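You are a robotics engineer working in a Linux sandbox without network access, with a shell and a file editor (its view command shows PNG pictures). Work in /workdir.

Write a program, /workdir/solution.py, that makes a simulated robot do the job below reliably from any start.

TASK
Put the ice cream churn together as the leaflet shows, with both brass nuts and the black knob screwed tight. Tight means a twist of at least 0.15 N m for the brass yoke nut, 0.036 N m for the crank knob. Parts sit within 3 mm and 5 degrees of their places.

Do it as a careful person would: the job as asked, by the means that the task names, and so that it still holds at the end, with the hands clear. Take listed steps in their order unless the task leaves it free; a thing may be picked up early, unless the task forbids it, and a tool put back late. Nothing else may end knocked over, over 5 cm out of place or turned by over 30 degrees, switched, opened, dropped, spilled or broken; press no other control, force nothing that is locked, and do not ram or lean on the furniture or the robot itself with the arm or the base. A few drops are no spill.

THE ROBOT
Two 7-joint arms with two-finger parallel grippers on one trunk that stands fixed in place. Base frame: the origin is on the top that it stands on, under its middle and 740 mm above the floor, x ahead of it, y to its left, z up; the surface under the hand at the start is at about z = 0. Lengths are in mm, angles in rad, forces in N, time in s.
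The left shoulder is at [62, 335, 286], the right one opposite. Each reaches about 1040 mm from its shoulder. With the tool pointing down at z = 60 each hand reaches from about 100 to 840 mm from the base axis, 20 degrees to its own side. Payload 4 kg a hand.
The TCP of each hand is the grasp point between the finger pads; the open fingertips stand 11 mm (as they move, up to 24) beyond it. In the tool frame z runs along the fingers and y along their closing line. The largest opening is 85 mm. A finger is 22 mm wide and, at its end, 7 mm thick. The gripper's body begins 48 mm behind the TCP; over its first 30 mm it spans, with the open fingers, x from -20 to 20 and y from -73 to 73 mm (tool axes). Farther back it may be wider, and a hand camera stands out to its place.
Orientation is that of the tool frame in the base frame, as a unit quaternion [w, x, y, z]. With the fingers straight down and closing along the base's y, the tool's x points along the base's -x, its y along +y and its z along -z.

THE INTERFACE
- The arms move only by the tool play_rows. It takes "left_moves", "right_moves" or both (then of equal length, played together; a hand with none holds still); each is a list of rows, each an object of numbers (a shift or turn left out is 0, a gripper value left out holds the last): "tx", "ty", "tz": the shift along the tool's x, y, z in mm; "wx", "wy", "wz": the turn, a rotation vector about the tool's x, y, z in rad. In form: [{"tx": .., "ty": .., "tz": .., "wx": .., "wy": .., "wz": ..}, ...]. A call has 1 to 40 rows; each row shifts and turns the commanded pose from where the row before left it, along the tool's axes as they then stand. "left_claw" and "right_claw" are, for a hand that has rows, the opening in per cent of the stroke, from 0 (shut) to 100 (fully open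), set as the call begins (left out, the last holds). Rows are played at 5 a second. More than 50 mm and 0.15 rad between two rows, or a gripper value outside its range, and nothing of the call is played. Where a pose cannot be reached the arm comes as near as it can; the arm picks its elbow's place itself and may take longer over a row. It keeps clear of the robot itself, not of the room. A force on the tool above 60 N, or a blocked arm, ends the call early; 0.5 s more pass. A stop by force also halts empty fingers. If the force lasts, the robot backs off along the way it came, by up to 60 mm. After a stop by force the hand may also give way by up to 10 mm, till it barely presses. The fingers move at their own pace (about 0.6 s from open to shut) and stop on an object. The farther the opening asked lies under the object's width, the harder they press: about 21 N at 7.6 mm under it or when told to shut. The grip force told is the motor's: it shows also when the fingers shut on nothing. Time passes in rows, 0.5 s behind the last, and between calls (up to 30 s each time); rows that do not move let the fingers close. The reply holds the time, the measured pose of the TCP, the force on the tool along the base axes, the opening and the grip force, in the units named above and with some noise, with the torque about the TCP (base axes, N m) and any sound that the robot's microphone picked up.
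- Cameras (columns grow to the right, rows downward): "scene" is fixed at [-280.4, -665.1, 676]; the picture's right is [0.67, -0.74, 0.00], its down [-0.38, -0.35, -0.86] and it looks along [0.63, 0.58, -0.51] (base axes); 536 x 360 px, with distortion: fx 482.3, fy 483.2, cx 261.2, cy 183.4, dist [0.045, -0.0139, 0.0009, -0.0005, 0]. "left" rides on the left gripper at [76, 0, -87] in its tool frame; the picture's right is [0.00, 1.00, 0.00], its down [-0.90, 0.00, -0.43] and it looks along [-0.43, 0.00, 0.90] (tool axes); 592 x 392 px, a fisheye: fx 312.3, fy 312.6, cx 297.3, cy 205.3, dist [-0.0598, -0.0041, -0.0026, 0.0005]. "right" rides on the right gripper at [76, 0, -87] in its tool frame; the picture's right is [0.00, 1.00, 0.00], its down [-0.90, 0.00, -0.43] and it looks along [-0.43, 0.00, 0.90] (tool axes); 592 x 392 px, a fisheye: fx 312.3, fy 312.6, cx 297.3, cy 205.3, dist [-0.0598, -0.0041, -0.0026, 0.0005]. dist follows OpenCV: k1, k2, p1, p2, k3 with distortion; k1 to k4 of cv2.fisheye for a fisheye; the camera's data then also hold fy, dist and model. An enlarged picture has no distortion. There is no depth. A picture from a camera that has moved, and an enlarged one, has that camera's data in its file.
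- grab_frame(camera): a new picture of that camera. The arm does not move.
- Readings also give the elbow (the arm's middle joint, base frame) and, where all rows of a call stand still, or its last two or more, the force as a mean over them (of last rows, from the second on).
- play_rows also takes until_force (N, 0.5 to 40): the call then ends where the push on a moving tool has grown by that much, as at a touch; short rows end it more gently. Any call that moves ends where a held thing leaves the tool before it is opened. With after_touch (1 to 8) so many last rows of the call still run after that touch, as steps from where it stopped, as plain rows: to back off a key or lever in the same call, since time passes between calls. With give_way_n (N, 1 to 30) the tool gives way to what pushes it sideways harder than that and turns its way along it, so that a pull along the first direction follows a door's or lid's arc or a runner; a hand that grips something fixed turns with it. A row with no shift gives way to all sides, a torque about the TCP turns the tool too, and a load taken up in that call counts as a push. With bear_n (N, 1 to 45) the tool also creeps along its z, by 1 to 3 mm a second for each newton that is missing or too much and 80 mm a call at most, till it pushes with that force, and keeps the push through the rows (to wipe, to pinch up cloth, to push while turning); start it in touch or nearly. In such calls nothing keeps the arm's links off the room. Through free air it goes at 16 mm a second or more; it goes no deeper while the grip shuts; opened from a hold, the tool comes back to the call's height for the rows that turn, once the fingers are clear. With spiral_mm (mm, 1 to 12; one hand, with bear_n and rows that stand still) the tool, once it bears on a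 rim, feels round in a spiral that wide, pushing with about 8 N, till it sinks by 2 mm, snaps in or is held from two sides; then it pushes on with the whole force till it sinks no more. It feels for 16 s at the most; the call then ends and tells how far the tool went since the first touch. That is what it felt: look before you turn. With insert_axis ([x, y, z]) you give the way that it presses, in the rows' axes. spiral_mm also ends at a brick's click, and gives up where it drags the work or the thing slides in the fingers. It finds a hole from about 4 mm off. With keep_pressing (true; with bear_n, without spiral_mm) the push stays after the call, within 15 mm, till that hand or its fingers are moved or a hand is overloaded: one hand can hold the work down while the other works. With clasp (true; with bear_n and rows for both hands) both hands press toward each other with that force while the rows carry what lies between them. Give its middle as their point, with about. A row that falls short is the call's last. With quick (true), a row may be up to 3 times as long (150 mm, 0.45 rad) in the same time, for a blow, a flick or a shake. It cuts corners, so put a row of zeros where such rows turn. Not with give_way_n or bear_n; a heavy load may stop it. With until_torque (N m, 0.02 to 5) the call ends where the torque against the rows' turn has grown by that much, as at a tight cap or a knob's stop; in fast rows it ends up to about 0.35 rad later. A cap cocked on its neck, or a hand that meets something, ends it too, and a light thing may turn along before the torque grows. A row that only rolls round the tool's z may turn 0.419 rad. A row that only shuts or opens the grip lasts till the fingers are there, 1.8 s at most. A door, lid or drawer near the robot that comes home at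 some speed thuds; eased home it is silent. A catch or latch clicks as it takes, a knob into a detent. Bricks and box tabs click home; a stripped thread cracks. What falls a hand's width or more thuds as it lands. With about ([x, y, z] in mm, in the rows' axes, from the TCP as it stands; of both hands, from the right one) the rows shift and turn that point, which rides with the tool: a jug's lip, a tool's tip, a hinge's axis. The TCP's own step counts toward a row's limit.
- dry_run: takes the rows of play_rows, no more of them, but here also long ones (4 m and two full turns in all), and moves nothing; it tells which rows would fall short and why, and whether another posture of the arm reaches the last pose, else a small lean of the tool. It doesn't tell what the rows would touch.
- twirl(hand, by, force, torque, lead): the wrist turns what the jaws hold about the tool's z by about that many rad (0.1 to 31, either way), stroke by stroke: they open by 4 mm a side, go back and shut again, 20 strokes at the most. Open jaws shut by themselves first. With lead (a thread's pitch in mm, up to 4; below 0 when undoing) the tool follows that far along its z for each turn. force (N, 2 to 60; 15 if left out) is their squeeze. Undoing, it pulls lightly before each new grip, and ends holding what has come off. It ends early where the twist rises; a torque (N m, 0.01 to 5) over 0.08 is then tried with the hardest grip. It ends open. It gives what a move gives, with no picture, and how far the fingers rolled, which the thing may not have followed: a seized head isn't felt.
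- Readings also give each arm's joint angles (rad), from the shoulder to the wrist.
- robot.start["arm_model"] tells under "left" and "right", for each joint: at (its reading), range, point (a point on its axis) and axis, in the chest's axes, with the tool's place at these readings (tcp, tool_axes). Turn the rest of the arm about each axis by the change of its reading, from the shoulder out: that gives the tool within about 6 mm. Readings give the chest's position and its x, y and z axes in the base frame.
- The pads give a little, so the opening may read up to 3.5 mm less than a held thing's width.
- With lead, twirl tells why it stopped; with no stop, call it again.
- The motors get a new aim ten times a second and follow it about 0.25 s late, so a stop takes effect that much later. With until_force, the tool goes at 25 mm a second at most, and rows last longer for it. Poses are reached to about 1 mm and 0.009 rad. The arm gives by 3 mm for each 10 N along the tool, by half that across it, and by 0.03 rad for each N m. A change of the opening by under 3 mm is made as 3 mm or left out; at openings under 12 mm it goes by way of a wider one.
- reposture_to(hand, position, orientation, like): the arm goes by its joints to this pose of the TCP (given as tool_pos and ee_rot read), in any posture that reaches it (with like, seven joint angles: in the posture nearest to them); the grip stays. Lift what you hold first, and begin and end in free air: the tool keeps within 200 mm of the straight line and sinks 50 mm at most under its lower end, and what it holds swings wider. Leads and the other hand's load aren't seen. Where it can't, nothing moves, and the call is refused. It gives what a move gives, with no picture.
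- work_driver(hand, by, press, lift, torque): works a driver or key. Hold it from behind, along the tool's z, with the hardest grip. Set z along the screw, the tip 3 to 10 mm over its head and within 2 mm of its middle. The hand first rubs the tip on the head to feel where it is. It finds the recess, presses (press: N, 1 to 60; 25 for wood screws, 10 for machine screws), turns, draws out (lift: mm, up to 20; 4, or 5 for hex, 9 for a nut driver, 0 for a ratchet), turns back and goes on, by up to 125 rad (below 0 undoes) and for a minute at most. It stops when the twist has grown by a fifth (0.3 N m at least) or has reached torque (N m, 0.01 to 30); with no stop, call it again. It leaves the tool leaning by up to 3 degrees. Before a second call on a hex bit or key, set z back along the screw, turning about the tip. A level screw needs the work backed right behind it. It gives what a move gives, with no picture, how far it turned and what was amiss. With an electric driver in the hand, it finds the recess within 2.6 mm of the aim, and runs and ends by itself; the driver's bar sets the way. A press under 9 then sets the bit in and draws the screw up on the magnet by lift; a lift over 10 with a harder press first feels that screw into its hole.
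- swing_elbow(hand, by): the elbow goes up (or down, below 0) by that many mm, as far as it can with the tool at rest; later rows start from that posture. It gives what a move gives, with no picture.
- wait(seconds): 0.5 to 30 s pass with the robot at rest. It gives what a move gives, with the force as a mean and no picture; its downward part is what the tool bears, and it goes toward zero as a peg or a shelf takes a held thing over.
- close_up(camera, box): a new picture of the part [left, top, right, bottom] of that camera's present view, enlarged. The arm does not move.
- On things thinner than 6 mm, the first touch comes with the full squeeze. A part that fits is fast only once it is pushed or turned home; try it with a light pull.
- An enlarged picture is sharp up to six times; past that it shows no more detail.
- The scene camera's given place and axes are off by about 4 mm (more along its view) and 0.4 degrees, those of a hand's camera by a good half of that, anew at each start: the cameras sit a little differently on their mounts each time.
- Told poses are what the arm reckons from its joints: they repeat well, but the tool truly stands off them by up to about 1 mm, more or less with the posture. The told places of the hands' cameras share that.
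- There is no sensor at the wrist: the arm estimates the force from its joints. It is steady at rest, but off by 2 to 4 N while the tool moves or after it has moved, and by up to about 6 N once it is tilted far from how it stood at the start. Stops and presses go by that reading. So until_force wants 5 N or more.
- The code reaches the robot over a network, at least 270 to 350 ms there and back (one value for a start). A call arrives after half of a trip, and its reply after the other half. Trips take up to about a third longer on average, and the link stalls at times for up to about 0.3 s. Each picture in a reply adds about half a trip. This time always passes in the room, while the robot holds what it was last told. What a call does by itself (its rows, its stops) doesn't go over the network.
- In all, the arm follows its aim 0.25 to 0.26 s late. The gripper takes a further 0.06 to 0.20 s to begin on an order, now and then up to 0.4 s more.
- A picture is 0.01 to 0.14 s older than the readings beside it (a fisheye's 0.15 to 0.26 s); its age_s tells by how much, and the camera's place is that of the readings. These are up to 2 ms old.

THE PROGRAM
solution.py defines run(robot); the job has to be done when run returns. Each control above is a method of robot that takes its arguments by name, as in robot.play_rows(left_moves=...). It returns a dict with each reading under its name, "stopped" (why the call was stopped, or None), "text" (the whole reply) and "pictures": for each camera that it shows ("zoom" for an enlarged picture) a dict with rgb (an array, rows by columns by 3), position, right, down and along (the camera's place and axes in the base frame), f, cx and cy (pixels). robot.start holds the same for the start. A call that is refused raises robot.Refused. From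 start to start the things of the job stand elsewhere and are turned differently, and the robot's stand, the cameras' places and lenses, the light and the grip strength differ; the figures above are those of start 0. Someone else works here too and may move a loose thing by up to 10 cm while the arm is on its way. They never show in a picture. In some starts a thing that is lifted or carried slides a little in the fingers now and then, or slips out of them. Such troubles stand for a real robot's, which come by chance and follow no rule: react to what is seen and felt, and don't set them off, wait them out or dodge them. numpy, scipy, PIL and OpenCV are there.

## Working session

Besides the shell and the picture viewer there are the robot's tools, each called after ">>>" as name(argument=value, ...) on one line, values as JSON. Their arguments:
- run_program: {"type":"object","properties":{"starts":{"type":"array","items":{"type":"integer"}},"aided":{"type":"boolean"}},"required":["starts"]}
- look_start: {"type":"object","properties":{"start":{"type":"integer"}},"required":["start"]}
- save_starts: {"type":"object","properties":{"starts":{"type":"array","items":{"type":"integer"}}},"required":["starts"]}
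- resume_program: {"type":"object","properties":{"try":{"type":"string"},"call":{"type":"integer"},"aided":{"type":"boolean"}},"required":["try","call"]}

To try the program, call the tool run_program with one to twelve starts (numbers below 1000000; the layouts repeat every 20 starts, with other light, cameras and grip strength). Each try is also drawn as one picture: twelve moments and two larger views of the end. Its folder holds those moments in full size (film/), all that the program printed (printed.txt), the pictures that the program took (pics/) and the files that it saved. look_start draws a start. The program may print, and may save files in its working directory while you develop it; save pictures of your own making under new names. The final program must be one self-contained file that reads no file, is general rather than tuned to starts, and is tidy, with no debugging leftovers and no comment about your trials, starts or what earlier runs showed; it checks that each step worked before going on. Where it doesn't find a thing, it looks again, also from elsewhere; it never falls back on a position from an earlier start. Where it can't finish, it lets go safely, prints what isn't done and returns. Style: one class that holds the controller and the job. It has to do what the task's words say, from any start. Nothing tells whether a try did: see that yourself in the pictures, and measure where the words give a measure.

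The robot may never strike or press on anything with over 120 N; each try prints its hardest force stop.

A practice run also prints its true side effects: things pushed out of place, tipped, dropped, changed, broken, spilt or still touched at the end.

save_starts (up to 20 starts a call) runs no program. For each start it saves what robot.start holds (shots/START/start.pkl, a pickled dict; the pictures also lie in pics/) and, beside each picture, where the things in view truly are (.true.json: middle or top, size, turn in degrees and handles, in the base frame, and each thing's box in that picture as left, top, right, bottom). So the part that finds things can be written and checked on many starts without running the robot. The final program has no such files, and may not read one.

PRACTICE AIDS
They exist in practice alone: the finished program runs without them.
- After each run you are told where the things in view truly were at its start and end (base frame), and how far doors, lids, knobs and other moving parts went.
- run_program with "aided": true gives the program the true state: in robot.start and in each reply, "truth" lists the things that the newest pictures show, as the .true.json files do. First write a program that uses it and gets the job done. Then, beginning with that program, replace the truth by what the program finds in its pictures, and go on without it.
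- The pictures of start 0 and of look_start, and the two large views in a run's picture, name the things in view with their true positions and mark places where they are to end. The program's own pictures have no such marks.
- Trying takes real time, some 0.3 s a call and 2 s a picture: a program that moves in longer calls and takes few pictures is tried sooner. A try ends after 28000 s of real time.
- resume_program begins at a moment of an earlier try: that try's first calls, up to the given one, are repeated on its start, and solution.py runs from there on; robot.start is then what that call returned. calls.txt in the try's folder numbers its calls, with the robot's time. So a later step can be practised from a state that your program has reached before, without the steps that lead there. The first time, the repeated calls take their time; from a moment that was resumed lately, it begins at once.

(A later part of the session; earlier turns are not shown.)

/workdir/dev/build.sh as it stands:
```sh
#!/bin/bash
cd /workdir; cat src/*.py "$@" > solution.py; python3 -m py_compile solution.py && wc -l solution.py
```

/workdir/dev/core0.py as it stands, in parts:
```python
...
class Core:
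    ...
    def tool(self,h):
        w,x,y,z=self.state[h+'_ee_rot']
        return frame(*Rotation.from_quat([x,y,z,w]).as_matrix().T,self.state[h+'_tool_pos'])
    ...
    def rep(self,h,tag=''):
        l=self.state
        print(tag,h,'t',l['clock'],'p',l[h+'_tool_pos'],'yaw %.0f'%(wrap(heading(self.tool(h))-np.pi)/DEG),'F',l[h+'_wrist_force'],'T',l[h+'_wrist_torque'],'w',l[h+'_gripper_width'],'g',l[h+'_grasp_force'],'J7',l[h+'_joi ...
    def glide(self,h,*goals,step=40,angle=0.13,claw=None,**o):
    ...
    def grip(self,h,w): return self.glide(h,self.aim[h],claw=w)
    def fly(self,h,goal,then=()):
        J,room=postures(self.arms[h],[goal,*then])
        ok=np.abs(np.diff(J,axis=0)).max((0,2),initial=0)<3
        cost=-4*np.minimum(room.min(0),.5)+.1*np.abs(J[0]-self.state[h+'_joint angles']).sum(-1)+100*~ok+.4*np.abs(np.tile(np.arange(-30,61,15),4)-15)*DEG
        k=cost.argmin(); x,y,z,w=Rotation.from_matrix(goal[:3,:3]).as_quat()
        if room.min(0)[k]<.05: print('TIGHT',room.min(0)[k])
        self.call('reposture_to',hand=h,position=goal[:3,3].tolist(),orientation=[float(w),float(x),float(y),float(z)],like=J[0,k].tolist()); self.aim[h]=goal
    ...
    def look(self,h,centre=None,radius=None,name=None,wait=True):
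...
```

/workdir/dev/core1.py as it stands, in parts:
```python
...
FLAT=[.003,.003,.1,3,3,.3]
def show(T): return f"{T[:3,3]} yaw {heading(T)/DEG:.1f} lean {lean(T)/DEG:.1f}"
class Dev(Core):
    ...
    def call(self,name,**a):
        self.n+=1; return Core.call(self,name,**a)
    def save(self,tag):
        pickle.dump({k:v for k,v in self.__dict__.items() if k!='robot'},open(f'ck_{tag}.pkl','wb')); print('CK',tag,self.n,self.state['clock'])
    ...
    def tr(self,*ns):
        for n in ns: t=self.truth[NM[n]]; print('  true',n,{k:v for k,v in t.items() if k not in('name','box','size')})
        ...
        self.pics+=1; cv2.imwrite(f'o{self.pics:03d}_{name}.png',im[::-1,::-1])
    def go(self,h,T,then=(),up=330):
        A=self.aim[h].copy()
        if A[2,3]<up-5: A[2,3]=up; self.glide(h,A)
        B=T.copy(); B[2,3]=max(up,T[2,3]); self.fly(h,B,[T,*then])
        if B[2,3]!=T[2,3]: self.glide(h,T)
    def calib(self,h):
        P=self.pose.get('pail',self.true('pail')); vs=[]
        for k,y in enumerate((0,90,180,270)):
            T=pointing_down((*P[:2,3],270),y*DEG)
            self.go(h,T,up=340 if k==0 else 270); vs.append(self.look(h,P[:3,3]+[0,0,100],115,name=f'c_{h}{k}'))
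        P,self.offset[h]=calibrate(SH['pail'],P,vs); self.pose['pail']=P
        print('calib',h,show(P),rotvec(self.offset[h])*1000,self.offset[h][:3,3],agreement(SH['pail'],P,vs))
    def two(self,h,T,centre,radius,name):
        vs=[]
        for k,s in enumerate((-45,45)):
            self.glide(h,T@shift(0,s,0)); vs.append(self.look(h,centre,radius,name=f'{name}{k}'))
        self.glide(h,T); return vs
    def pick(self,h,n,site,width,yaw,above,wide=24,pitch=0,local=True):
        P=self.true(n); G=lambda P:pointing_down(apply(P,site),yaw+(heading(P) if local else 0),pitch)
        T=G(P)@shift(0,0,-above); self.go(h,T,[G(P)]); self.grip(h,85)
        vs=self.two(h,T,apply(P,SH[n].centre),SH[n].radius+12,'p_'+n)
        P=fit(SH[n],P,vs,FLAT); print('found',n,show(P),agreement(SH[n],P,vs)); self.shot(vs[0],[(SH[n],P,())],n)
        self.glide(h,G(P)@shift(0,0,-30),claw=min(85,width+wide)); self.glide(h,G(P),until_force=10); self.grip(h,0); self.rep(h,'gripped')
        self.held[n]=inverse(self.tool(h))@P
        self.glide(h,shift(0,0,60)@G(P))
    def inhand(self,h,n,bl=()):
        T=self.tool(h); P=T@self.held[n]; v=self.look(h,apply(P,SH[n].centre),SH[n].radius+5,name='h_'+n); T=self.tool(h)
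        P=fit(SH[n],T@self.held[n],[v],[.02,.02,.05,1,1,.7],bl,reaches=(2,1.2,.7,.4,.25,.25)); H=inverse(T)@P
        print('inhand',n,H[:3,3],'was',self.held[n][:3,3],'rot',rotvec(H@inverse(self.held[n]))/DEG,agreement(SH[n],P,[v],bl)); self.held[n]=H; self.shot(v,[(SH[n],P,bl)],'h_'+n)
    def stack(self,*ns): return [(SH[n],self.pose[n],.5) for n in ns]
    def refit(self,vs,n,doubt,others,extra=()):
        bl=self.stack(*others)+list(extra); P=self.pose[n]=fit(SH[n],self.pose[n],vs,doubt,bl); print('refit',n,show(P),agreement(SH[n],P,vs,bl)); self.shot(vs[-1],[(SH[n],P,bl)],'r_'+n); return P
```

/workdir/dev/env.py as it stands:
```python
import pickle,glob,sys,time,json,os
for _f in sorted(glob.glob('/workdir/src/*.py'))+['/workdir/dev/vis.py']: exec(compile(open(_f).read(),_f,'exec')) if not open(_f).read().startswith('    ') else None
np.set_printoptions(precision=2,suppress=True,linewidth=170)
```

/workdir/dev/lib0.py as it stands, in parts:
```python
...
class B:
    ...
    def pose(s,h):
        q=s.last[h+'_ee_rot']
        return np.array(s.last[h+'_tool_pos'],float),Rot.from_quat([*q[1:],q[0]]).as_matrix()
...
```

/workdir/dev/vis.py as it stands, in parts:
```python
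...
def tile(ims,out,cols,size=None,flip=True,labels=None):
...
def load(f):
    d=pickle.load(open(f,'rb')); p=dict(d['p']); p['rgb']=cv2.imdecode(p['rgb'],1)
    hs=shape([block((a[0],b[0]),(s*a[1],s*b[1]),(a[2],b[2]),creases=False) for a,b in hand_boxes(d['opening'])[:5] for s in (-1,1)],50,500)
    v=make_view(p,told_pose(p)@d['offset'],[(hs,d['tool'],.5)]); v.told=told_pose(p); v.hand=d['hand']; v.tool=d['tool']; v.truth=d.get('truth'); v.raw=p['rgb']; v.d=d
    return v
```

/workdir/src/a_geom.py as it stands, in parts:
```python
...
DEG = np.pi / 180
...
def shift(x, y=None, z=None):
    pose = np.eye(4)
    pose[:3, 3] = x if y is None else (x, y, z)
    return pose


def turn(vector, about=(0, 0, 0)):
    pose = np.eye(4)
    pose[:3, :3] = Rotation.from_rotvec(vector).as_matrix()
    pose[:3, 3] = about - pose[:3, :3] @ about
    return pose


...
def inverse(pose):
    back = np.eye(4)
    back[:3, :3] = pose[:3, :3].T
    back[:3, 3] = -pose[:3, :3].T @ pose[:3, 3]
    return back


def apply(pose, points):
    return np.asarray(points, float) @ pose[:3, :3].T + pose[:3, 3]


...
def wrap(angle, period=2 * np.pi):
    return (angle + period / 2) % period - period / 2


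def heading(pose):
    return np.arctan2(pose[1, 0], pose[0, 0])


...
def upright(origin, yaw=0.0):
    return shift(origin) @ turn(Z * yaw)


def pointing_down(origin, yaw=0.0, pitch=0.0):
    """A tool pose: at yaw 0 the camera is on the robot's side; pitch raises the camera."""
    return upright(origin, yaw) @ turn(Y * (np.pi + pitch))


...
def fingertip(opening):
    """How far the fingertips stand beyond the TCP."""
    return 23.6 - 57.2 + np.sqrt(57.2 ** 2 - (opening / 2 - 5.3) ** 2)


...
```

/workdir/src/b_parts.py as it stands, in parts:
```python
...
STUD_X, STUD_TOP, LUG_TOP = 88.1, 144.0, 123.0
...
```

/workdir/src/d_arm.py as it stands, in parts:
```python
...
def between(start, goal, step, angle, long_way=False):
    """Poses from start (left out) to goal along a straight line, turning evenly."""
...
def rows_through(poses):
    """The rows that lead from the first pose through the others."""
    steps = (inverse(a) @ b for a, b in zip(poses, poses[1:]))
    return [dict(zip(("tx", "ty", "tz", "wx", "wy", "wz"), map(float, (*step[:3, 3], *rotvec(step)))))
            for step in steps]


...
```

>>> run_program(starts=[5], aided=true)

```text
start 5: the program ran to its end; ended at 200 s after 87 calls; force stops 0; side effects: none; picture: runs/010_start5/film.png
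truly, at the start (base frame, mm): ice cream pail middle [305.0, 63.0, 72.0], turned 91.0 degrees; cream can middle [460.0, 370.0, 63.0], turned -22.0 degrees; ice cream dasher middle [467.0, 262.0, 92.0], turned 97.0 degrees; can cover middle [300.0, 319.0, 21.0], turned -169.0 degrees; churn yoke middle [357.0, -235.0, 27.0], turned 0.0 degrees; ice cream crank middle [458.0, -157.0, 30.0], turned 88.0 degrees; brass yoke nut middle [294.0, 254.0, 18.0], turned -10.0 degrees; brass yoke nut middle [365.0, -78.0, 18.0], turned 53.0 degrees; crank knob middle [267.0, -86.0, 24.0], turned 55.0 degrees; right churn board middle [355.0, -175.0, 5.0], turned -90.0 degrees; churn leaflet middle [615.0, 60.0, 133.0], turned -90.0 degrees; small yellow t-shirt middle [483.0, 530.0, 38.0], its own corners (two of the hem, then the upper outer ends) [[483.0, 518.0, 27.0], [497.0, 536.0, 5.0], [424.0, 552.0, 5.0], [565.0, 570.0, 7.0]], the middle of its top edge [490.0, 591.0, 5.0], 18% lying open; ironing basket middle [480.0, 537.0, 23.0], turned 0.0 degrees; left churn board middle [368.0, 292.0, 5.0], turned -93.0 degrees
truly, at the end (base frame, mm): ice cream pail middle [305.0, 63.0, 72.0], turned 91.0 degrees; cream can middle [304.0, 63.0, 68.0], turned -74.0 degrees; ice cream dasher middle [305.0, 63.0, 101.0], turned 35.0 degrees; can cover middle [300.0, 319.0, 21.0], turned -169.0 degrees; churn yoke middle [357.0, -235.0, 27.0], turned 0.0 degrees; ice cream crank middle [458.0, -157.0, 30.0], turned 88.0 degrees; brass yoke nut middle [294.0, 254.0, 18.0], turned -10.0 degrees; brass yoke nut middle [365.0, -78.0, 18.0], turned 53.0 degrees; crank knob middle [267.0, -86.0, 24.0], turned 55.0 degrees; left churn board middle [368.0, 292.0, 5.0], turned -93.0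 degrees; right churn board middle [355.0, -175.0, 5.0], turned -90.0 degrees; churn leaflet middle [615.0, 60.0, 133.0], turned -90.0 degrees
calib right [305.38  62.24  -0.01] yaw 90.9 lean 0.0 [ 2.55 -1.46 -0.35] [-0.02  0.31 -6.24] (np.float64(0.833363561727917), np.float64(5980.8651643187095))
calib left [305.59  62.8   -0.01] yaw 91.0 lean 0.1 [-0.92  0.59  0.34] [-2.01  0.29  3.3 ] (np.float64(0.8597826293520059), np.float64(5980.916781291132))
CK cal 30 88.4
found can [460.44 370.94   9.22] yaw -23.0 lean 0.2 (np.float64(0.8108228486678533), np.float64(953.2649309486144))
gripped left t 111.1 p [460.4, 370.5, 107.6] yaw -0 F [-0.3, -1.0, 0.5] T [0.3, -0.07, -0.03] w 58.0 g 38.2 J7 -2.349 []
inhand can [ 0.34  0.26 97.97] was [ 0.16  0.44 98.38] rot [-0.01  0.   -0.07] (np.float64(0.8578914175510333), np.float64(447.86256198528366))
can down left t 125.3 p [305.8, 62.4, 113.1] yaw -60 F [1.1, -0.7, 1.6] T [0.21, 0.16, 0.1] w 57.2 g 36.1 J7 -2.155 ["stopped in row 1 (left hand): the force on the tool changed by as much as was asked; the commanded pose now lies on the row's line, as far along as the tool got"]
[305.59  62.76  15.13] yaw -82.9 lean 0.1
CK can 54 128.1
found dasher [468.28 262.29   9.23] yaw 97.0 lean 0.1 (np.float64(0.5827293465662532), np.float64(1335.2131701870262))
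gripped left t 159.9 p [467.9, 262.3, 158.9] yaw 7 F [-0.4, 0.6, 1.2] T [-0.01, -0.29, 0.22] w 8.7 g 38.4 J7 2.075 []
inhand dasher [ -0.9   -0.29 149.47] was [ -0.66  -0.37 149.67] rot [-0.14  0.19  0.07] (np.float64(0.715450489125904), np.float64(568.542291381748))
dasher down left t 189.6 p [305.8, 63.5, 168.5] yaw -60 F [1.0, 0.5, 2.6] T [-0.08, 0.18, 0.13] w 8.7 g 39.1 J7 -2.269 ["stopped in row 3 (left hand): the force on the tool changed by as much as was asked; the commanded pose now lies on the row's line, as far along as the tool got"]
[306.15  62.84  19.03] yaw 30.2 lean 0.2
refit can [305.2   62.89  14.71] yaw -84.1 lean 0.2 (np.float64(0.8027103364481437), np.float64(900.193775195491))
refit dasher [305.65  63.72  18.69] yaw 31.6 lean 0.3 (np.float64(0.5903820562927392), np.float64(216.83850980324257))
  true can {'centre': [304.0, 63.0, 68.0], 'yaw': -74.0, 'tilt': 0, 'foot_top_z': [14.0, 122.0]}
  true dasher {'centre': [305.0, 63.0, 101.0], 'yaw': 35.0, 'tilt': 0, 'foot_top_z': [18.0, 183.0]}
  true pail {'centre': [305.0, 63.0, 72.0], 'yaw': 91.0, 'tilt': 0, 'foot_top_z': [0.0, 144.0]}
CK dasher 87 200.2
100.42896175384521
```

```bash
cd /workdir && cat >> dev/core1.py <<'EOF'
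    def put(self,n,goal,yaw=None):
        T=goal@inverse(self.held[n])
        return T if yaw is None else turn(Z*wrap(yaw-wrap(heading(T)-np.pi)),goal[:3,3])@T
PARK={'left':pointing_down((330,560,380)),'right':pointing_down((330,-520,380))}
EOF
cat > dev/e3.py <<'EOF'
def run(robot):
    b=Dev(robot,'/workdir/runs/010_start5/ck_dasher.pkl'); t0=time.time(); h='left'; P=b.pose['pail']
    b.pose['dasher'][2,3]=18
    b.pick(h,'cover',(0,0,37),24,-90*DEG,70,local=False); b.inhand(h,'cover')
    D=b.pose['dasher']; tip=apply(D,(0,0,165)); T=b.put('cover',upright((*tip[:2],116)),-60*DEG)
    b.go(h,shift(0,0,80)@T,[T],up=340); b.look(h,tip,45,name='c_over'); b.glide(h,shift(0,0,-4)@T,until_force=8); b.rep(h,'cover down')
    b.pose['cover']=b.tool(h)@b.held['cover']; print(show(b.pose['cover'])); b.grip(h,50); b.glide(h,shift(0,0,70)@T)
    vs=b.two(h,shift(0,0,70)@T,tip-[0,0,35],55,'t_cover'); b.refit(vs,'cover',[.02,.02,.1,2,2,2],['pail','dasher','can']); b.refit(vs,'dasher',[.02,.02,.1,2,2,1],['pail','can','cover']); b.tr('can','dasher','cover','pail')
    b.go(h,PARK[h]); b.save('cover'); h='right'
    b.pick(h,'yoke',(0,0,36),52,0,110); b.inhand(h,'yoke')
    T=b.put('yoke',P@shift(0,0,LUG_TOP)); b.go(h,shift(0,0,75)@T,[T],up=340); b.inhand(h,'yoke',b.stack('pail','dasher','cover'))
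    T=b.put('yoke',P@shift(0,0,LUG_TOP)); b.save('yokeover'); b.glide(h,shift(0,0,-4)@T,until_force=8); b.rep(h,'yoke down')
    b.pose['yoke']=b.tool(h)@b.held['yoke']; print(show(b.pose['yoke'])); b.look(h,name='y_down'); b.grip(h,80); b.glide(h,shift(0,0,100)@T)
    vs=b.two(h,shift(0,0,100)@T,P[:3,3]+[0,0,140],110,'t_yoke'); b.refit(vs,'yoke',[.02,.02,.1,2,2,2],['pail','dasher']);  b.refit(vs,'pail',FLAT,['yoke','cover','can']); b.tr('can','dasher','cover','pail','yoke'); b.save('yoke')
    print(time.time()-t0)
EOF
dev/build.sh dev/core0.py dev/core1.py dev/e3.py
```

```text
646 solution.py
```

>>> resume_program(try="010_start5", call=87, aided=true)

```text
start 5: the program ran to its end; ended at 333 s after 67 calls; force stops 0; side effects: none; picture: runs/011_start5/film.png
truly, at the start (base frame, mm): ice cream pail middle [305.0, 63.0, 72.0], turned 91.0 degrees; cream can middle [460.0, 370.0, 63.0], turned -22.0 degrees; ice cream dasher middle [467.0, 262.0, 92.0], turned 97.0 degrees; can cover middle [300.0, 319.0, 21.0], turned -169.0 degrees; churn yoke middle [357.0, -235.0, 27.0], turned 0.0 degrees; ice cream crank middle [458.0, -157.0, 30.0], turned 88.0 degrees; brass yoke nut middle [294.0, 254.0, 18.0], turned -10.0 degrees; brass yoke nut middle [365.0, -78.0, 18.0], turned 53.0 degrees; crank knob middle [267.0, -86.0, 24.0], turned 55.0 degrees; right churn board middle [355.0, -175.0, 5.0], turned -90.0 degrees; churn leaflet middle [615.0, 60.0, 133.0], turned -90.0 degrees; small yellow t-shirt middle [483.0, 530.0, 38.0], its own corners (two of the hem, then the upper outer ends) [[483.0, 518.0, 27.0], [497.0, 536.0, 5.0], [424.0, 552.0, 5.0], [565.0, 570.0, 7.0]], the middle of its top edge [490.0, 591.0, 5.0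], 18% lying open; ironing basket middle [480.0, 537.0, 23.0], turned 0.0 degrees; left churn board middle [368.0, 292.0, 5.0], turned -93.0 degrees
truly, at the end (base frame, mm): ice cream pail middle [305.0, 63.0, 72.0], turned 91.0 degrees; cream can middle [304.0, 63.0, 68.0], turned -74.0 degrees; ice cream dasher middle [305.0, 63.0, 101.0], turned 34.0 degrees; can cover middle [304.0, 63.0, 128.0], turned -128.0 degrees; churn yoke middle [306.0, 63.0, 142.0], turned 91.0 degrees; ice cream crank middle [458.0, -157.0, 30.0], turned 88.0 degrees; brass yoke nut middle [294.0, 254.0, 18.0], turned -10.0 degrees; brass yoke nut middle [365.0, -78.0, 18.0], turned 53.0 degrees; crank knob middle [267.0, -86.0, 24.0], turned 55.0 degrees; left churn board middle [368.0, 292.0, 5.0], turned -93.0 degrees; churn leaflet middle [615.0, 60.0, 133.0], turned -90.0 degrees; right churn board middle [355.0, -175.0, 5.0], turned -90.0 degrees; small yellow t-shirt middle [483.0, 530.0, 38.0], its own corners (two of the hem, then the upper outer ends) [[483.0, 518.0, 27.0], [497.0, 536.0, 5.0], [424.0, 552.0, 5.0], [565.0, 570.0, 7.0]], the middle of its top edge [490.0, 591.0, 5.0], 18% lying open; ironing basket middle [480.0, 537.0, 23.0], turned 0.0 degrees
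 ["stopped in row 3 (left hand): the force on the tool changed by as much as was asked; the commanded pose now lies on the row's line, as far along as the tool got"]
[305.21  62.38 117.48] yaw -139.1 lean 0.3
refit cover [304.8   63.13 117.99] yaw -139.0 lean 0.2 (np.float64(0.7274982062435025), np.float64(704.4883513427174))
refit dasher [305.52  62.84  19.7 ] yaw 30.7 lean 0.1 (np.float64(0.6386019035345878), np.float64(182.77988012381286))
  true can {'centre': [304.0, 63.0, 68.0], 'yaw': -74.0, 'tilt': 0, 'foot_top_z': [14.0, 122.0]}
  true dasher {'centre': [305.0, 63.0, 101.0], 'yaw': 34.0, 'tilt': 0, 'foot_top_z': [18.0, 183.0]}
  true cover {'centre': [304.0, 63.0, 128.0], 'yaw': -128.0, 'tilt': 0, 'foot_top_z': [116.0, 140.0]}
  true pail {'centre': [305.0, 63.0, 72.0], 'yaw': 91.0, 'tilt': 0, 'foot_top_z': [0.0, 144.0]}
CK cover 121 259.2
found yoke [ 357.32 -235.31    9.34] yaw -0.0 lean 0.0 (np.float64(0.6709384850770193), np.float64(1649.4428979190693))
gripped right t 291.0 p [357.1, -235.3, 45.2] yaw -0 F [1.4, -0.9, -3.8] T [0.25, 0.42, -0.01] w 49.2 g 38.5 J7 1.901 []
inhand yoke [ 0.05 -0.46 35.84] was [-0.15 -0.01 35.87] rot [-0.17  0.65 -0.04] (np.float64(0.7182613969236022), np.float64(414.5826539383461))
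inhand yoke [ 0.72 -0.43 35.99] was [ 0.05 -0.46 35.84] rot [0.06 0.3  0.03] (np.float64(0.7017636745739111), np.float64(412.856043270011))
CK yokeover 142 314.9
yoke down right t 319.9 p [305.0, 62.8, 160.3] yaw 91 F [-0.9, -0.9, -6.1] T [-0.04, -0.16, 0.15] w 49.2 g 38.7 J7 -2.562 ["stopped in row 2 (right hand): the force on the tool changed by as much as was asked; the commanded pose now lies on the row's line, as far along as the tool got"]
[305.54  62.59 124.3 ] yaw 91.0 lean 0.2
refit yoke [305.73  62.57 125.02] yaw 91.0 lean 0.2 (np.float64(0.6282317377145311), np.float64(1541.5757418480239))
refit pail [305.22  62.4    0.17] yaw 91.0 lean 0.0 (np.float64(0.7845425698254943), np.float64(1947.4299920638966))
  true can {'centre': [304.0, 63.0, 68.0], 'yaw': -74.0, 'tilt': 0, 'foot_top_z': [14.0, 122.0]}
  true dasher {'centre': [305.0, 63.0, 101.0], 'yaw': 34.0, 'tilt': 0, 'foot_top_z': [18.0, 183.0]}
  true cover {'centre': [304.0, 63.0, 128.0], 'yaw': -128.0, 'tilt': 0, 'foot_top_z': [116.0, 140.0]}
  true pail {'centre': [305.0, 63.0, 72.0], 'yaw': 91.0, 'tilt': 0, 'foot_top_z': [0.0, 144.0]}
  true yoke {'centre': [306.0, 63.0, 142.0], 'yaw': 91.0, 'tilt': 0, 'foot_top_z': [124.0, 159.0]}
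CK yoke 154 332.6
83.0572259426117
```

```bash
cd /workdir && ls runs/011_start5 && cat runs/011_start5/printed.txt | cut -c1-250 | head -8 && python3 - <<'EOF'
exec(open('dev/env.py').read())
fs=sorted(glob.glob('runs/011_start5/o*.png'))
tile([cv2.imread(f) for f in fs],'tmp/a.png',3,500,flip=False,labels=[f.split('/')[-1] for f in fs])
EOF
```

```text
c_over.pkl
calls.txt
ck_cover.pkl
ck_yoke.pkl
ck_yokeover.pkl
film
film.png
h_cover.pkl
h_yoke.pkl
o007_cover.png
o008_h_cover.png
o009_r_cover.png
o010_r_dasher.png
o011_yoke.png
o012_h_yoke.png
o013_h_yoke.png
o014_r_yoke.png
o015_r_pail.png
p_cover0.pkl
p_cover1.pkl
p_yoke0.pkl
p_yoke1.pkl
pics
printed.txt
solution.py
t_cover0.pkl
t_cover1.pkl
t_yoke0.pkl
t_yoke1.pkl
y_down.pkl
TIGHT 0.021873542443611615
found cover [300.25 319.08   9.48] yaw -169.1 lean 0.1 (np.float64(0.8140468600865465), np.float64(786.7403571104454))
gripped left t 223.6 p [299.5, 318.8, 46.5] yaw -90 F [-0.9, 0.2, 2.8] T [-0.06, -0.24, 0.02] w 23.6 g 39.0 J7 -1.906 []
inhand cover [ 0.05 -0.38 37.12] was [ 0.33  0.8  37.02] rot [ 0.3  -0.07 -0.04] (np.float64(0.8587150239661272), np.float64(288.1154727012893))
cover down left t 241.5 p [305.4, 62.7, 154.6] yaw -60 F [0.7, -0.7, 1.9] T [0.09, 0.1, -0.01] w 22.0 g 38.6 J7 -2.168 ["stopped in row 3 (left hand): the force on the tool changed by as much as was asked; the commanded pose now lies on the row's lin
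[305.21  62.38 117.48] yaw -139.1 lean 0.3
refit cover [304.8   63.13 117.99] yaw -139.0 lean 0.2 (np.float64(0.7274982062435025), np.float64(704.4883513427174))
refit dasher [305.52  62.84  19.7 ] yaw 30.7 lean 0.1 (np.float64(0.6386019035345878), np.float64(182.77988012381286))
```

View /workdir/tmp/a.png

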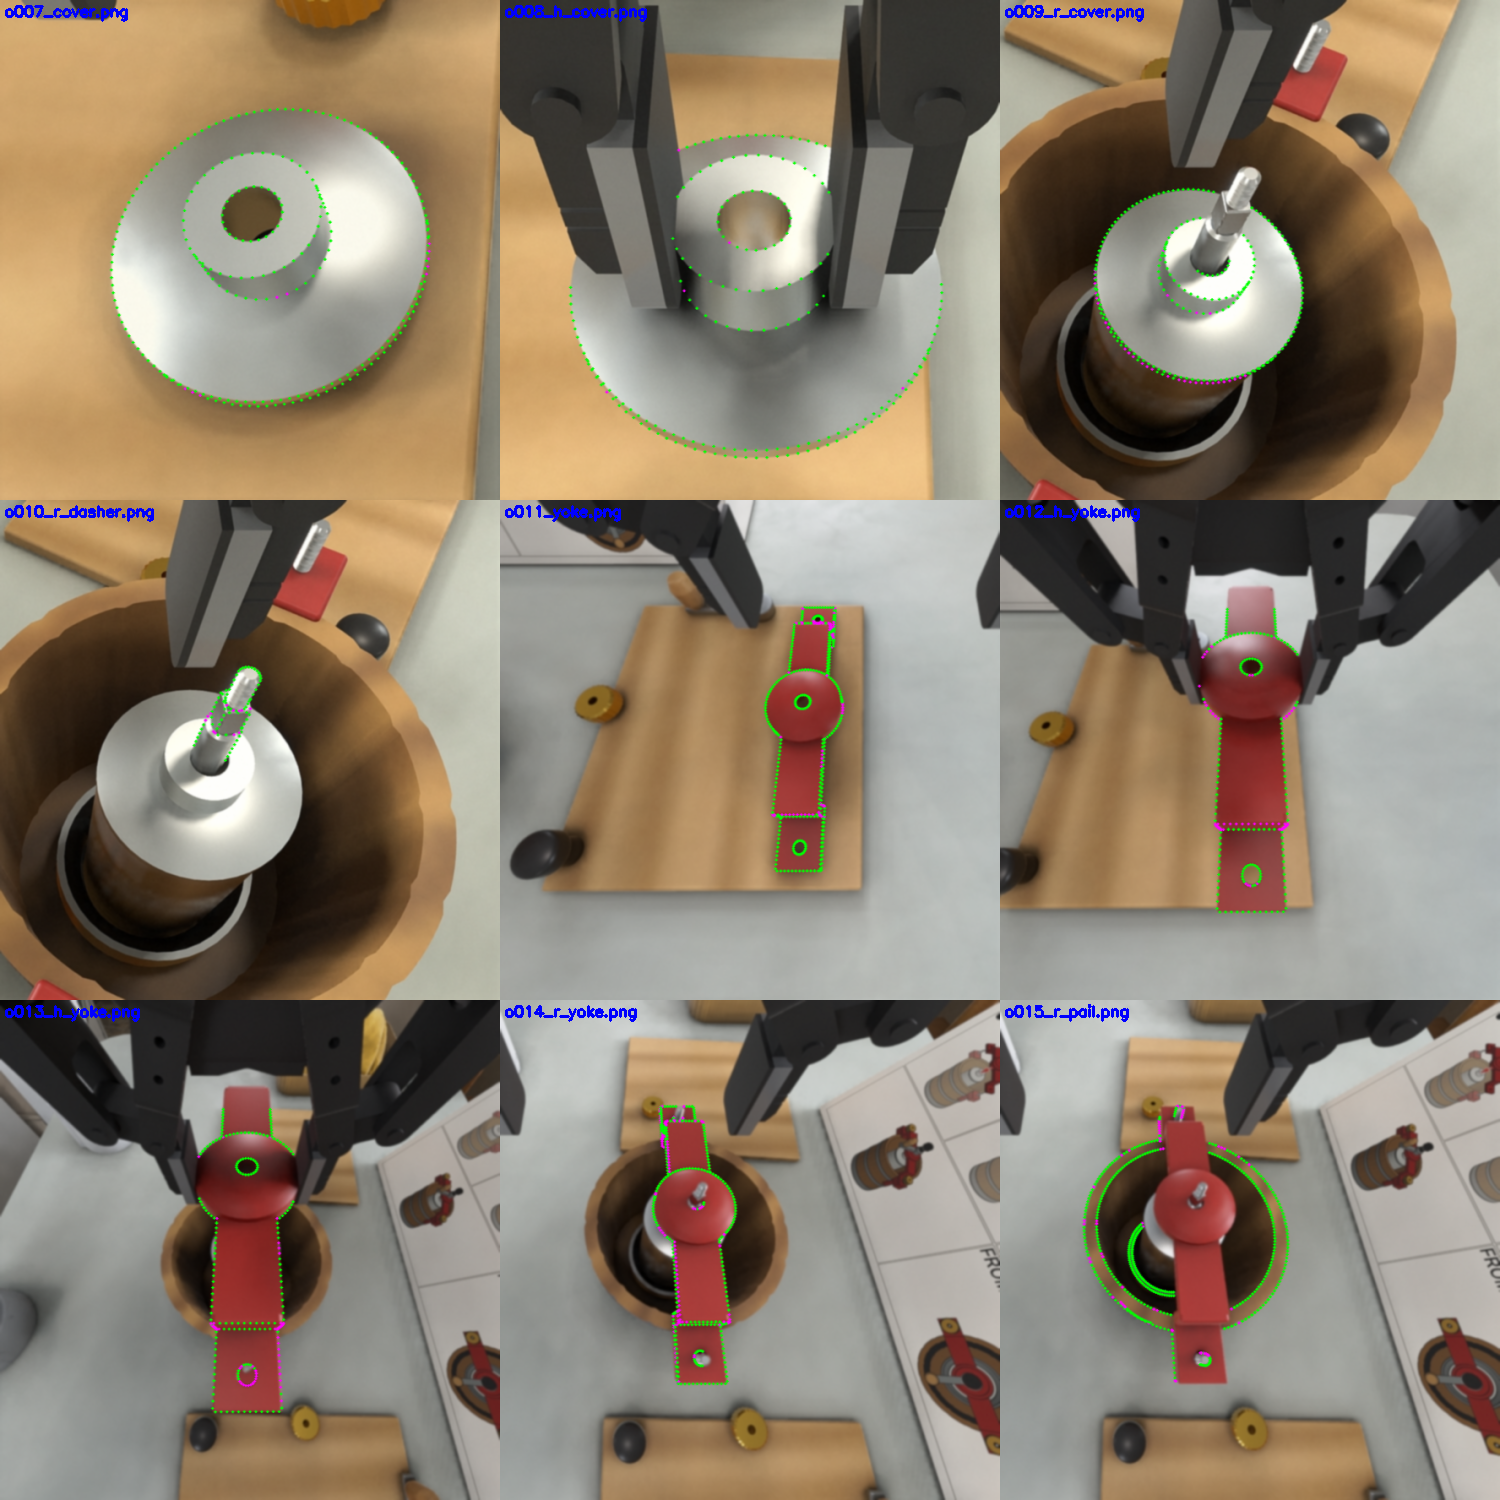

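```bash
cd /workdir
cat > dev/e4.py <<'EOF'
def run(robot):
    b=Dev(robot,'/workdir/runs/011_start5/ck_yoke.pkl'); t0=time.time(); h='right'; P=b.pose['pail']
    print('fingertip',fingertip(27))
    b.pick(h,'nutR',(0,0,17-7+fingertip(27)),27,0,60,local=False,wide=16); b.inhand(h,'nutR')
    S=apply(P,(-STUD_X,0,STUD_TOP)); T=b.put('nutR',upright(S),90*DEG); print(S,show(T))
    b.go(h,shift(0,0,12)@T,[T@turn(Z*a) for a in (-1,0,1)],up=260); b.inhand(h,'nutR',b.stack('pail','yoke'))
    T=b.put('nutR',upright(S),90*DEG); b.glide(h,shift(0,0,4)@T); b.save('nutover')
    b.glide(h,shift(0,0,-20)@T,until_force=6,step=3); b.rep(h,'touch'); print(show(b.tool(h)@b.held['nutR'])); b.tr('nutR')
    b.look(h,S,40,name='n0'); b.save('nuttouch')
    for k in range(3):
        b.call('twirl',hand=h,by=3.14,lead=1.0,force=15); b.rep(h,'twirl'); b.aim[h]=b.tool(h); b.look(h,S,40,name=f'n{k+1}'); b.tr('nutR','pail')
    print(time.time()-t0)
EOF
dev/build.sh dev/core0.py dev/core1.py dev/e4.py
```

```text
643 solution.py
```

>>> resume_program(try="011_start5", call=154, aided=true)

```text
start 5: the program crashed; ended at 371 s after 19 calls; force stops 0; side effects: ic nut1 is still touched; picture: runs/012_start5/film.png
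truly, at the start (base frame, mm): ice cream pail middle [305.0, 63.0, 72.0], turned 91.0 degrees; cream can middle [460.0, 370.0, 63.0], turned -22.0 degrees; ice cream dasher middle [467.0, 262.0, 92.0], turned 97.0 degrees; can cover middle [300.0, 319.0, 21.0], turned -169.0 degrees; churn yoke middle [357.0, -235.0, 27.0], turned 0.0 degrees; ice cream crank middle [458.0, -157.0, 30.0], turned 88.0 degrees; brass yoke nut middle [294.0, 254.0, 18.0], turned -10.0 degrees; brass yoke nut middle [365.0, -78.0, 18.0], turned 53.0 degrees; crank knob middle [267.0, -86.0, 24.0], turned 55.0 degrees; right churn board middle [355.0, -175.0, 5.0], turned -90.0 degrees; churn leaflet middle [615.0, 60.0, 133.0], turned -90.0 degrees; small yellow t-shirt middle [483.0, 530.0, 38.0], its own corners (two of the hem, then the upper outer ends) [[483.0, 518.0, 27.0], [497.0, 536.0, 5.0], [424.0, 552.0, 5.0], [565.0, 570.0, 7.0]], the middle of its top edge [490.0, 591.0, 5.0], 18% lying open; ironing basket middle [480.0, 537.0, 23.0], turned 0.0 degrees; left churn board middle [368.0, 292.0, 5.0], turned -93.0 degrees
truly, at the end (base frame, mm): ice cream pail middle [306.0, 66.0, 72.0], turned 93.0 degrees; cream can middle [305.0, 66.0, 68.0], turned -71.0 degrees; ice cream dasher middle [306.0, 66.0, 101.0], turned 37.0 degrees; can cover middle [305.0, 66.0, 128.0], turned -136.0 degrees; churn yoke middle [306.0, 66.0, 142.0], turned 93.0 degrees; ice cream crank middle [458.0, -157.0, 30.0], turned 88.0 degrees; brass yoke nut middle [294.0, 254.0, 18.0], turned -10.0 degrees; brass yoke nut middle [365.0, -78.0, 235.0], turned 53.0 degrees; crank knob middle [267.0, -86.0, 24.0], turned 55.0 degrees; right churn board middle [355.0, -175.0, 5.0], turned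 -90.0 degrees; churn leaflet middle [615.0, 60.0, 133.0], turned -90.0 degrees; small yellow t-shirt middle [483.0, 530.0, 38.0], its own corners (two of the hem, then the upper outer ends) [[483.0, 518.0, 27.0], [497.0, 536.0, 5.0], [424.0, 552.0, 5.0], [565.0, 570.0, 7.0]], the middle of its top edge [490.0, 591.0, 5.0], 18% lying open; ironing basket middle [480.0, 537.0, 23.0], turned 0.0 degrees; left churn board middle [368.0, 292.0, 5.0], turned -93.0 degrees
fingertip 23.00918653363604
found nutR [365.51 -78.14   9.27] yaw 54.3 lean 0.0 (np.float64(0.6731530304004546), np.float64(359.8529159957668))
gripped right t 365.6 p [365.2, -78.4, 42.2] yaw 0 F [1.3, -2.2, -2.6] T [0.37, 0.08, 0.04] w 26.8 g 38.5 J7 2.416 []
inhand nutR [-0.05 -0.36 32.41] was [-0.31  0.26 32.93] rot [ 0.1  -0.3   0.07] (np.float64(0.7306703274380907), np.float64(152.6159049786242))
[306.76 -25.69 144.17] [306.45 -25.55 176.58] yaw -90.0 lean 179.7
Traceback (most recent call last):
  File "solution.py", line 637, in run
    b.go(h,shift(0,0,12)@T,[T@turn(Z*a) for a in (-1,0,1)],up=260); b.inhand(h,'nutR',b.stack('pail','yoke'))
    ~~~~^^^^^^^^^^^^^^^^^^^^^^^^^^^^^^^^^^^^^^^^^^^^^^^^^^^^^^^^^^
  File "solution.py", line 599, in go
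    B=T.copy(); B[2,3]=max(up,T[2,3]); self.fly(h,B,[T,*then])
                                       ~~~~~~~~^^^^^^^^^^^^^^^
  File "solution.py", line 556, in fly
    self.call('reposture_to',hand=h,position=goal[:3,3].tolist(),orientation=[float(w),float(x),float(y),float(z)],like=J[0,k].tolist()); self.aim[h]=goal
    ~~~~~~~~~^^^^^^^^^^^^^^^^^^^^^^^^^^^^^^^^^^^^^^^^^^^^^^^^^^^^^^^^^^^^^^^^^^^^^^^^^^^^^^^^^^^^^^^^^^^^^^^^^^^^^^^^^^^^^^^^^^^^^^^^^^^
  File "solution.py", line 581, in call
    self.n+=1; return Core.call(self,name,**a)
                      ~~~~~~~~~^^^^^^^^^^^^^^^
  File "solution.py", line 528, in call
    r=getattr(self.robot,name)(**a); self.note(r)
Refused: it found no way there; nothing moved
```

```bash
cd /workdir && cat $(ls -d runs/* | tail -1)/printed.txt | cut -c1-600
```

```text
fingertip 23.00918653363604
found nutR [365.51 -78.14   9.27] yaw 54.3 lean 0.0 (np.float64(0.6731530304004546), np.float64(359.8529159957668))
gripped right t 365.6 p [365.2, -78.4, 42.2] yaw 0 F [1.3, -2.2, -2.6] T [0.37, 0.08, 0.04] w 26.8 g 38.5 J7 2.416 []
inhand nutR [-0.05 -0.36 32.41] was [-0.31  0.26 32.93] rot [ 0.1  -0.3   0.07] (np.float64(0.7306703274380907), np.float64(152.6159049786242))
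[306.76 -25.69 144.17] [306.45 -25.55 176.58] yaw -90.0 lean 179.7
Traceback (most recent call last):
  File "solution.py", line 637, in run
    b.go(h,shift(0,0,12)@T,[T@turn(Z*a) for a in (-1,0,1)],up=260); b.inhand(h,'nutR',b.stack('pail','yoke'))
    ~~~~^^^^^^^^^^^^^^^^^^^^^^^^^^^^^^^^^^^^^^^^^^^^^^^^^^^^^^^^^^
  File "solution.py", line 599, in go
    B=T.copy(); B[2,3]=max(up,T[2,3]); self.fly(h,B,[T,*then])
                                       ~~~~~~~~^^^^^^^^^^^^^^^
  File "solution.py", line 556, in fly
    self.call('reposture_to',hand=h,position=goal[:3,3].tolist(),orientation=[float(w),float(x),float(y),float(z)],like=J[0,k].tolist()); self.aim[h]=goal
    ~~~~~~~~~^^^^^^^^^^^^^^^^^^^^^^^^^^^^^^^^^^^^^^^^^^^^^^^^^^^^^^^^^^^^^^^^^^^^^^^^^^^^^^^^^^^^^^^^^^^^^^^^^^^^^^^^^^^^^^^^^^^^^^^^^^^
  File "solution.py", line 581, in call
    self.n+=1; return Core.call(self,name,**a)
                      ~~~~~~~~~^^^^^^^^^^^^^^^
  File "solution.py", line 528, in call
    r=getattr(self.robot,name)(**a); self.note(r)
Refused: it found no way there; nothing moved
```

```bash
cd /workdir && python3 - <<'EOF'
s=open('dev/core1.py').read()
old=s[s.index("    def go(self"):s.index("    def calib(self")]
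new='''    def dry(self,h,poses):
        t=self.call('dry_run',**{h+'_moves':rows_through([self.aim[h],*poses])})['text']
        if 'short' in t and 'would fall short' in t: print('DRY',t[:300]); return False
        return True
    def go(self,h,T,then=(),up=330):
        A=self.aim[h].copy()
        if A[2,3]<up-5: A[2,3]=up; self.glide(h,A)
        B=T.copy(); B[2,3]=max(up,T[2,3])
        for lw in (False,True):
            ps=between(A,B,200,1.,lw)
            if self.dry(h,[*ps,T,*then]): self.glide(h,*ps,T,step=45,angle=.14); return
        self.fly(h,B,[T,*then])
        if B[2,3]!=T[2,3]: self.glide(h,T)
'''
open('dev/core1.py','w').write(s.replace(old,new))
s=open('dev/e4.py').read()
open('dev/e4.py','w').write(s.replace(",27,0,60,local",",27,90*DEG,60,local"))
EOF
dev/build.sh dev/core0.py dev/core1.py dev/e4.py
```

```text
651 solution.py
```

>>> resume_program(try="011_start5", call=154, aided=true)

```text
start 5: the program ran to its end; ended at 419 s after 35 calls; force stops 0; side effects: ic nut1 is still touched; picture: runs/013_start5/film.png
truly, at the start (base frame, mm): ice cream pail middle [305.0, 63.0, 72.0], turned 91.0 degrees; cream can middle [460.0, 370.0, 63.0], turned -22.0 degrees; ice cream dasher middle [467.0, 262.0, 92.0], turned 97.0 degrees; can cover middle [300.0, 319.0, 21.0], turned -169.0 degrees; churn yoke middle [357.0, -235.0, 27.0], turned 0.0 degrees; ice cream crank middle [458.0, -157.0, 30.0], turned 88.0 degrees; brass yoke nut middle [294.0, 254.0, 18.0], turned -10.0 degrees; brass yoke nut middle [365.0, -78.0, 18.0], turned 53.0 degrees; crank knob middle [267.0, -86.0, 24.0], turned 55.0 degrees; right churn board middle [355.0, -175.0, 5.0], turned -90.0 degrees; churn leaflet middle [615.0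, 60.0, 133.0], turned -90.0 degrees; small yellow t-shirt middle [483.0, 530.0, 38.0], its own corners (two of the hem, then the upper outer ends) [[483.0, 518.0, 27.0], [497.0, 536.0, 5.0], [424.0, 552.0, 5.0], [565.0, 570.0, 7.0]], the middle of its top edge [490.0, 591.0, 5.0], 18% lying open; ironing basket middle [480.0, 537.0, 23.0], turned 0.0 degrees; left churn board middle [368.0, 292.0, 5.0], turned -93.0 degrees
truly, at the end (base frame, mm): ice cream pail middle [305.0, 62.0, 72.0], turned 91.0 degrees; cream can middle [305.0, 62.0, 68.0], turned -74.0 degrees; ice cream dasher middle [306.0, 63.0, 101.0], turned 35.0 degrees; can cover middle [305.0, 62.0, 128.0], turned -138.0 degrees; churn yoke middle [306.0, 63.0, 142.0], turned 91.0 degrees; ice cream crank middle [458.0, -157.0, 30.0], turned 88.0 degrees; brass yoke nut middle [294.0, 254.0, 18.0], turned -10.0 degrees; brass yoke nut middle [307.0, -26.0, 144.0], turned -110.0 degrees; crank knob middle [267.0, -86.0, 24.0], turned 55.0 degrees; right churn board middle [355.0, -175.0, 5.0], turned -90.0 degrees; churn leaflet middle [615.0, 60.0, 133.0], turned -90.0 degrees; left churn board middle [368.0, 292.0, 5.0], turned -93.0 degrees; small yellow t-shirt middle [483.0, 530.0, 38.0], its own corners (two of the hem, then the upper outer ends) [[483.0, 518.0, 27.0], [497.0, 536.0, 5.0], [424.0, 552.0, 5.0], [565.0, 570.0, 7.0]], the middle of its top edge [490.0, 591.0, 5.0], 18% lying open; ironing basket middle [480.0, 537.0, 23.0], turned 0.0 degrees
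fingertip 23.00918653363604
found nutR [365.19 -78.12   9.62] yaw 52.7 lean 0.0 (np.float64(0.6516654426860757), np.float64(358.9794734705599))
gripped right t 351.6 p [365.1, -77.8, 42.3] yaw 90 F [1.6, -2.4, -2.6] T [0.48, 0.06, -0.08] w 26.8 g 38.1 J7 -2.162 []
inhand nutR [ 0.62 -0.2  32.51] was [ 0.5  -0.09 32.68] rot [0.39 0.01 0.29] (np.float64(0.7183564165966563), np.float64(151.23905558209015))
[306.76 -25.69 144.17] [306.78 -25.25 176.69] yaw -90.0 lean 179.5
inhand nutR [ 0.55 -0.55 32.33] was [ 0.62 -0.2  32.51] rot [ 0.06 -0.15  0.33] (np.float64(0.711282278727797), np.float64(151.24184154411043))
CK nutover 177 361.6
touch right t 363.7 p [306.0, -25.5, 169.1] yaw 90 F [-0.2, 0.6, -2.1] T [0.05, -0.22, 0.21] w 26.8 g 38.3 J7 -2.405 ["stopped in row 6 (right hand): the force on the tool changed by as much as was asked; the commanded pose now lies on the row's line, as far along as the tool got"]
[306.32 -25.64 136.77] yaw 52.2 lean 0.6
  true nutR {'centre': [306.0, -25.0, 145.0], 'yaw': 53.0, 'tilt': 0, 'foot_top_z': [136.0, 153.0]}
CK nuttouch 180 365.0
twirl right t 408.4 p [300.4, -33.6, 176.7] yaw 28 F [2.3, -0.4, -4.0] T [-0.02, 0.41, 0.0] w 0.0 g 31.1 J7 -3.039 ['fingers rolled: 2.496', 'strokes: 4', 'stopped: the grip shut on nothing']
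  true nutR {'centre': [307.0, -26.0, 144.0], 'yaw': -110.0, 'tilt': 0, 'foot_top_z': [136.0, 153.0]}
  true pail {'centre': [305.0, 62.0, 72.0], 'yaw': 91.0, 'tilt': 0, 'foot_top_z': [0.0, 144.0]}
twirl right t 412.7 p [300.4, -33.6, 176.6] yaw 28 F [2.4, -0.4, -3.9] T [-0.02, 0.42, 0.0] w 0.0 g 31.7 J7 -3.039 ['fingers rolled: 0.0', 'strokes: 0', 'stopped: the jaws are shut, and hold nothing']
  true nutR {'centre': [307.0, -26.0, 144.0], 'yaw': -110.0, 'tilt': 0, 'foot_top_z': [136.0, 153.0]}
  true pail {'centre': [305.0, 62.0, 72.0], 'yaw': 91.0, 'tilt': 0, 'foot_top_z': [0.0, 144.0]}
twirl right t 416.9 p [300.4, -33.6, 176.7] yaw 28 F [2.4, -0.5, -4.0] T [0.0, 0.41, 0.0] w 0.0 g 31.4 J7 -3.039 ['fingers rolled: 0.0', 'strokes: 0', 'stopped: the jaws are shut, and hold nothing']
  true nutR {'centre': [307.0, -26.0, 144.0], 'yaw': -110.0, 'tilt': 0, 'foot_top_z': [136.0, 153.0]}
  true pail {'centre': [305.0, 62.0, 72.0], 'yaw': 91.0, 'tilt': 0, 'foot_top_z': [0.0, 144.0]}
65.12082529067993
```

```bash
cd /workdir && cat $(ls -d runs/* | tail -1)/printed.txt | cut -c1-600 | head -20
```

```text
fingertip 23.00918653363604
found nutR [365.19 -78.12   9.62] yaw 52.7 lean 0.0 (np.float64(0.6516654426860757), np.float64(358.9794734705599))
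gripped right t 351.6 p [365.1, -77.8, 42.3] yaw 90 F [1.6, -2.4, -2.6] T [0.48, 0.06, -0.08] w 26.8 g 38.1 J7 -2.162 []
inhand nutR [ 0.62 -0.2  32.51] was [ 0.5  -0.09 32.68] rot [0.39 0.01 0.29] (np.float64(0.7183564165966563), np.float64(151.23905558209015))
[306.76 -25.69 144.17] [306.78 -25.25 176.69] yaw -90.0 lean 179.5
inhand nutR [ 0.55 -0.55 32.33] was [ 0.62 -0.2  32.51] rot [ 0.06 -0.15  0.33] (np.float64(0.711282278727797), np.float64(151.24184154411043))
CK nutover 177 361.6
touch right t 363.7 p [306.0, -25.5, 169.1] yaw 90 F [-0.2, 0.6, -2.1] T [0.05, -0.22, 0.21] w 26.8 g 38.3 J7 -2.405 ["stopped in row 6 (right hand): the force on the tool changed by as much as was asked; the commanded pose now lies on the row's line, as far along as the tool got"]
[306.32 -25.64 136.77] yaw 52.2 lean 0.6
  true nutR {'centre': [306.0, -25.0, 145.0], 'yaw': 53.0, 'tilt': 0, 'foot_top_z': [136.0, 153.0]}
CK nuttouch 180 365.0
twirl right t 408.4 p [300.4, -33.6, 176.7] yaw 28 F [2.3, -0.4, -4.0] T [-0.02, 0.41, 0.0] w 0.0 g 31.1 J7 -3.039 ['fingers rolled: 2.496', 'strokes: 4', 'stopped: the grip shut on nothing']
  true nutR {'centre': [307.0, -26.0, 144.0], 'yaw': -110.0, 'tilt': 0, 'foot_top_z': [136.0, 153.0]}
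  true pail {'centre': [305.0, 62.0, 72.0], 'yaw': 91.0, 'tilt': 0, 'foot_top_z': [0.0, 144.0]}
twirl right t 412.7 p [300.4, -33.6, 176.6] yaw 28 F [2.4, -0.4, -3.9] T [-0.02, 0.42, 0.0] w 0.0 g 31.7 J7 -3.039 ['fingers rolled: 0.0', 'strokes: 0', 'stopped: the jaws are shut, and hold nothing']
  true nutR {'centre': [307.0, -26.0, 144.0], 'yaw': -110.0, 'tilt': 0, 'foot_top_z': [136.0, 153.0]}
  true pail {'centre': [305.0, 62.0, 72.0], 'yaw': 91.0, 'tilt': 0, 'foot_top_z': [0.0, 144.0]}
twirl right t 416.9 p [300.4, -33.6, 176.7] yaw 28 F [2.4, -0.5, -4.0] T [0.0, 0.41, 0.0] w 0.0 g 31.4 J7 -3.039 ['fingers rolled: 0.0', 'strokes: 0', 'stopped: the jaws are shut, and hold nothing']
  true nutR {'centre': [307.0, -26.0, 144.0], 'yaw': -110.0, 'tilt': 0, 'foot_top_z': [136.0, 153.0]}
  true pail {'centre': [305.0, 62.0, 72.0], 'yaw': 91.0, 'tilt': 0, 'foot_top_z': [0.0, 144.0]}
```

```bash
cd /workdir && python3 - <<'EOF'
exec(open('dev/env.py').read())
fs=['runs/013_start5/n0.pkl','runs/013_start5/n1.pkl']
tile([load(f).raw[:,:,::-1] for f in fs],'tmp/a.png',2,600)
EOF
```

```text
(no output)
```

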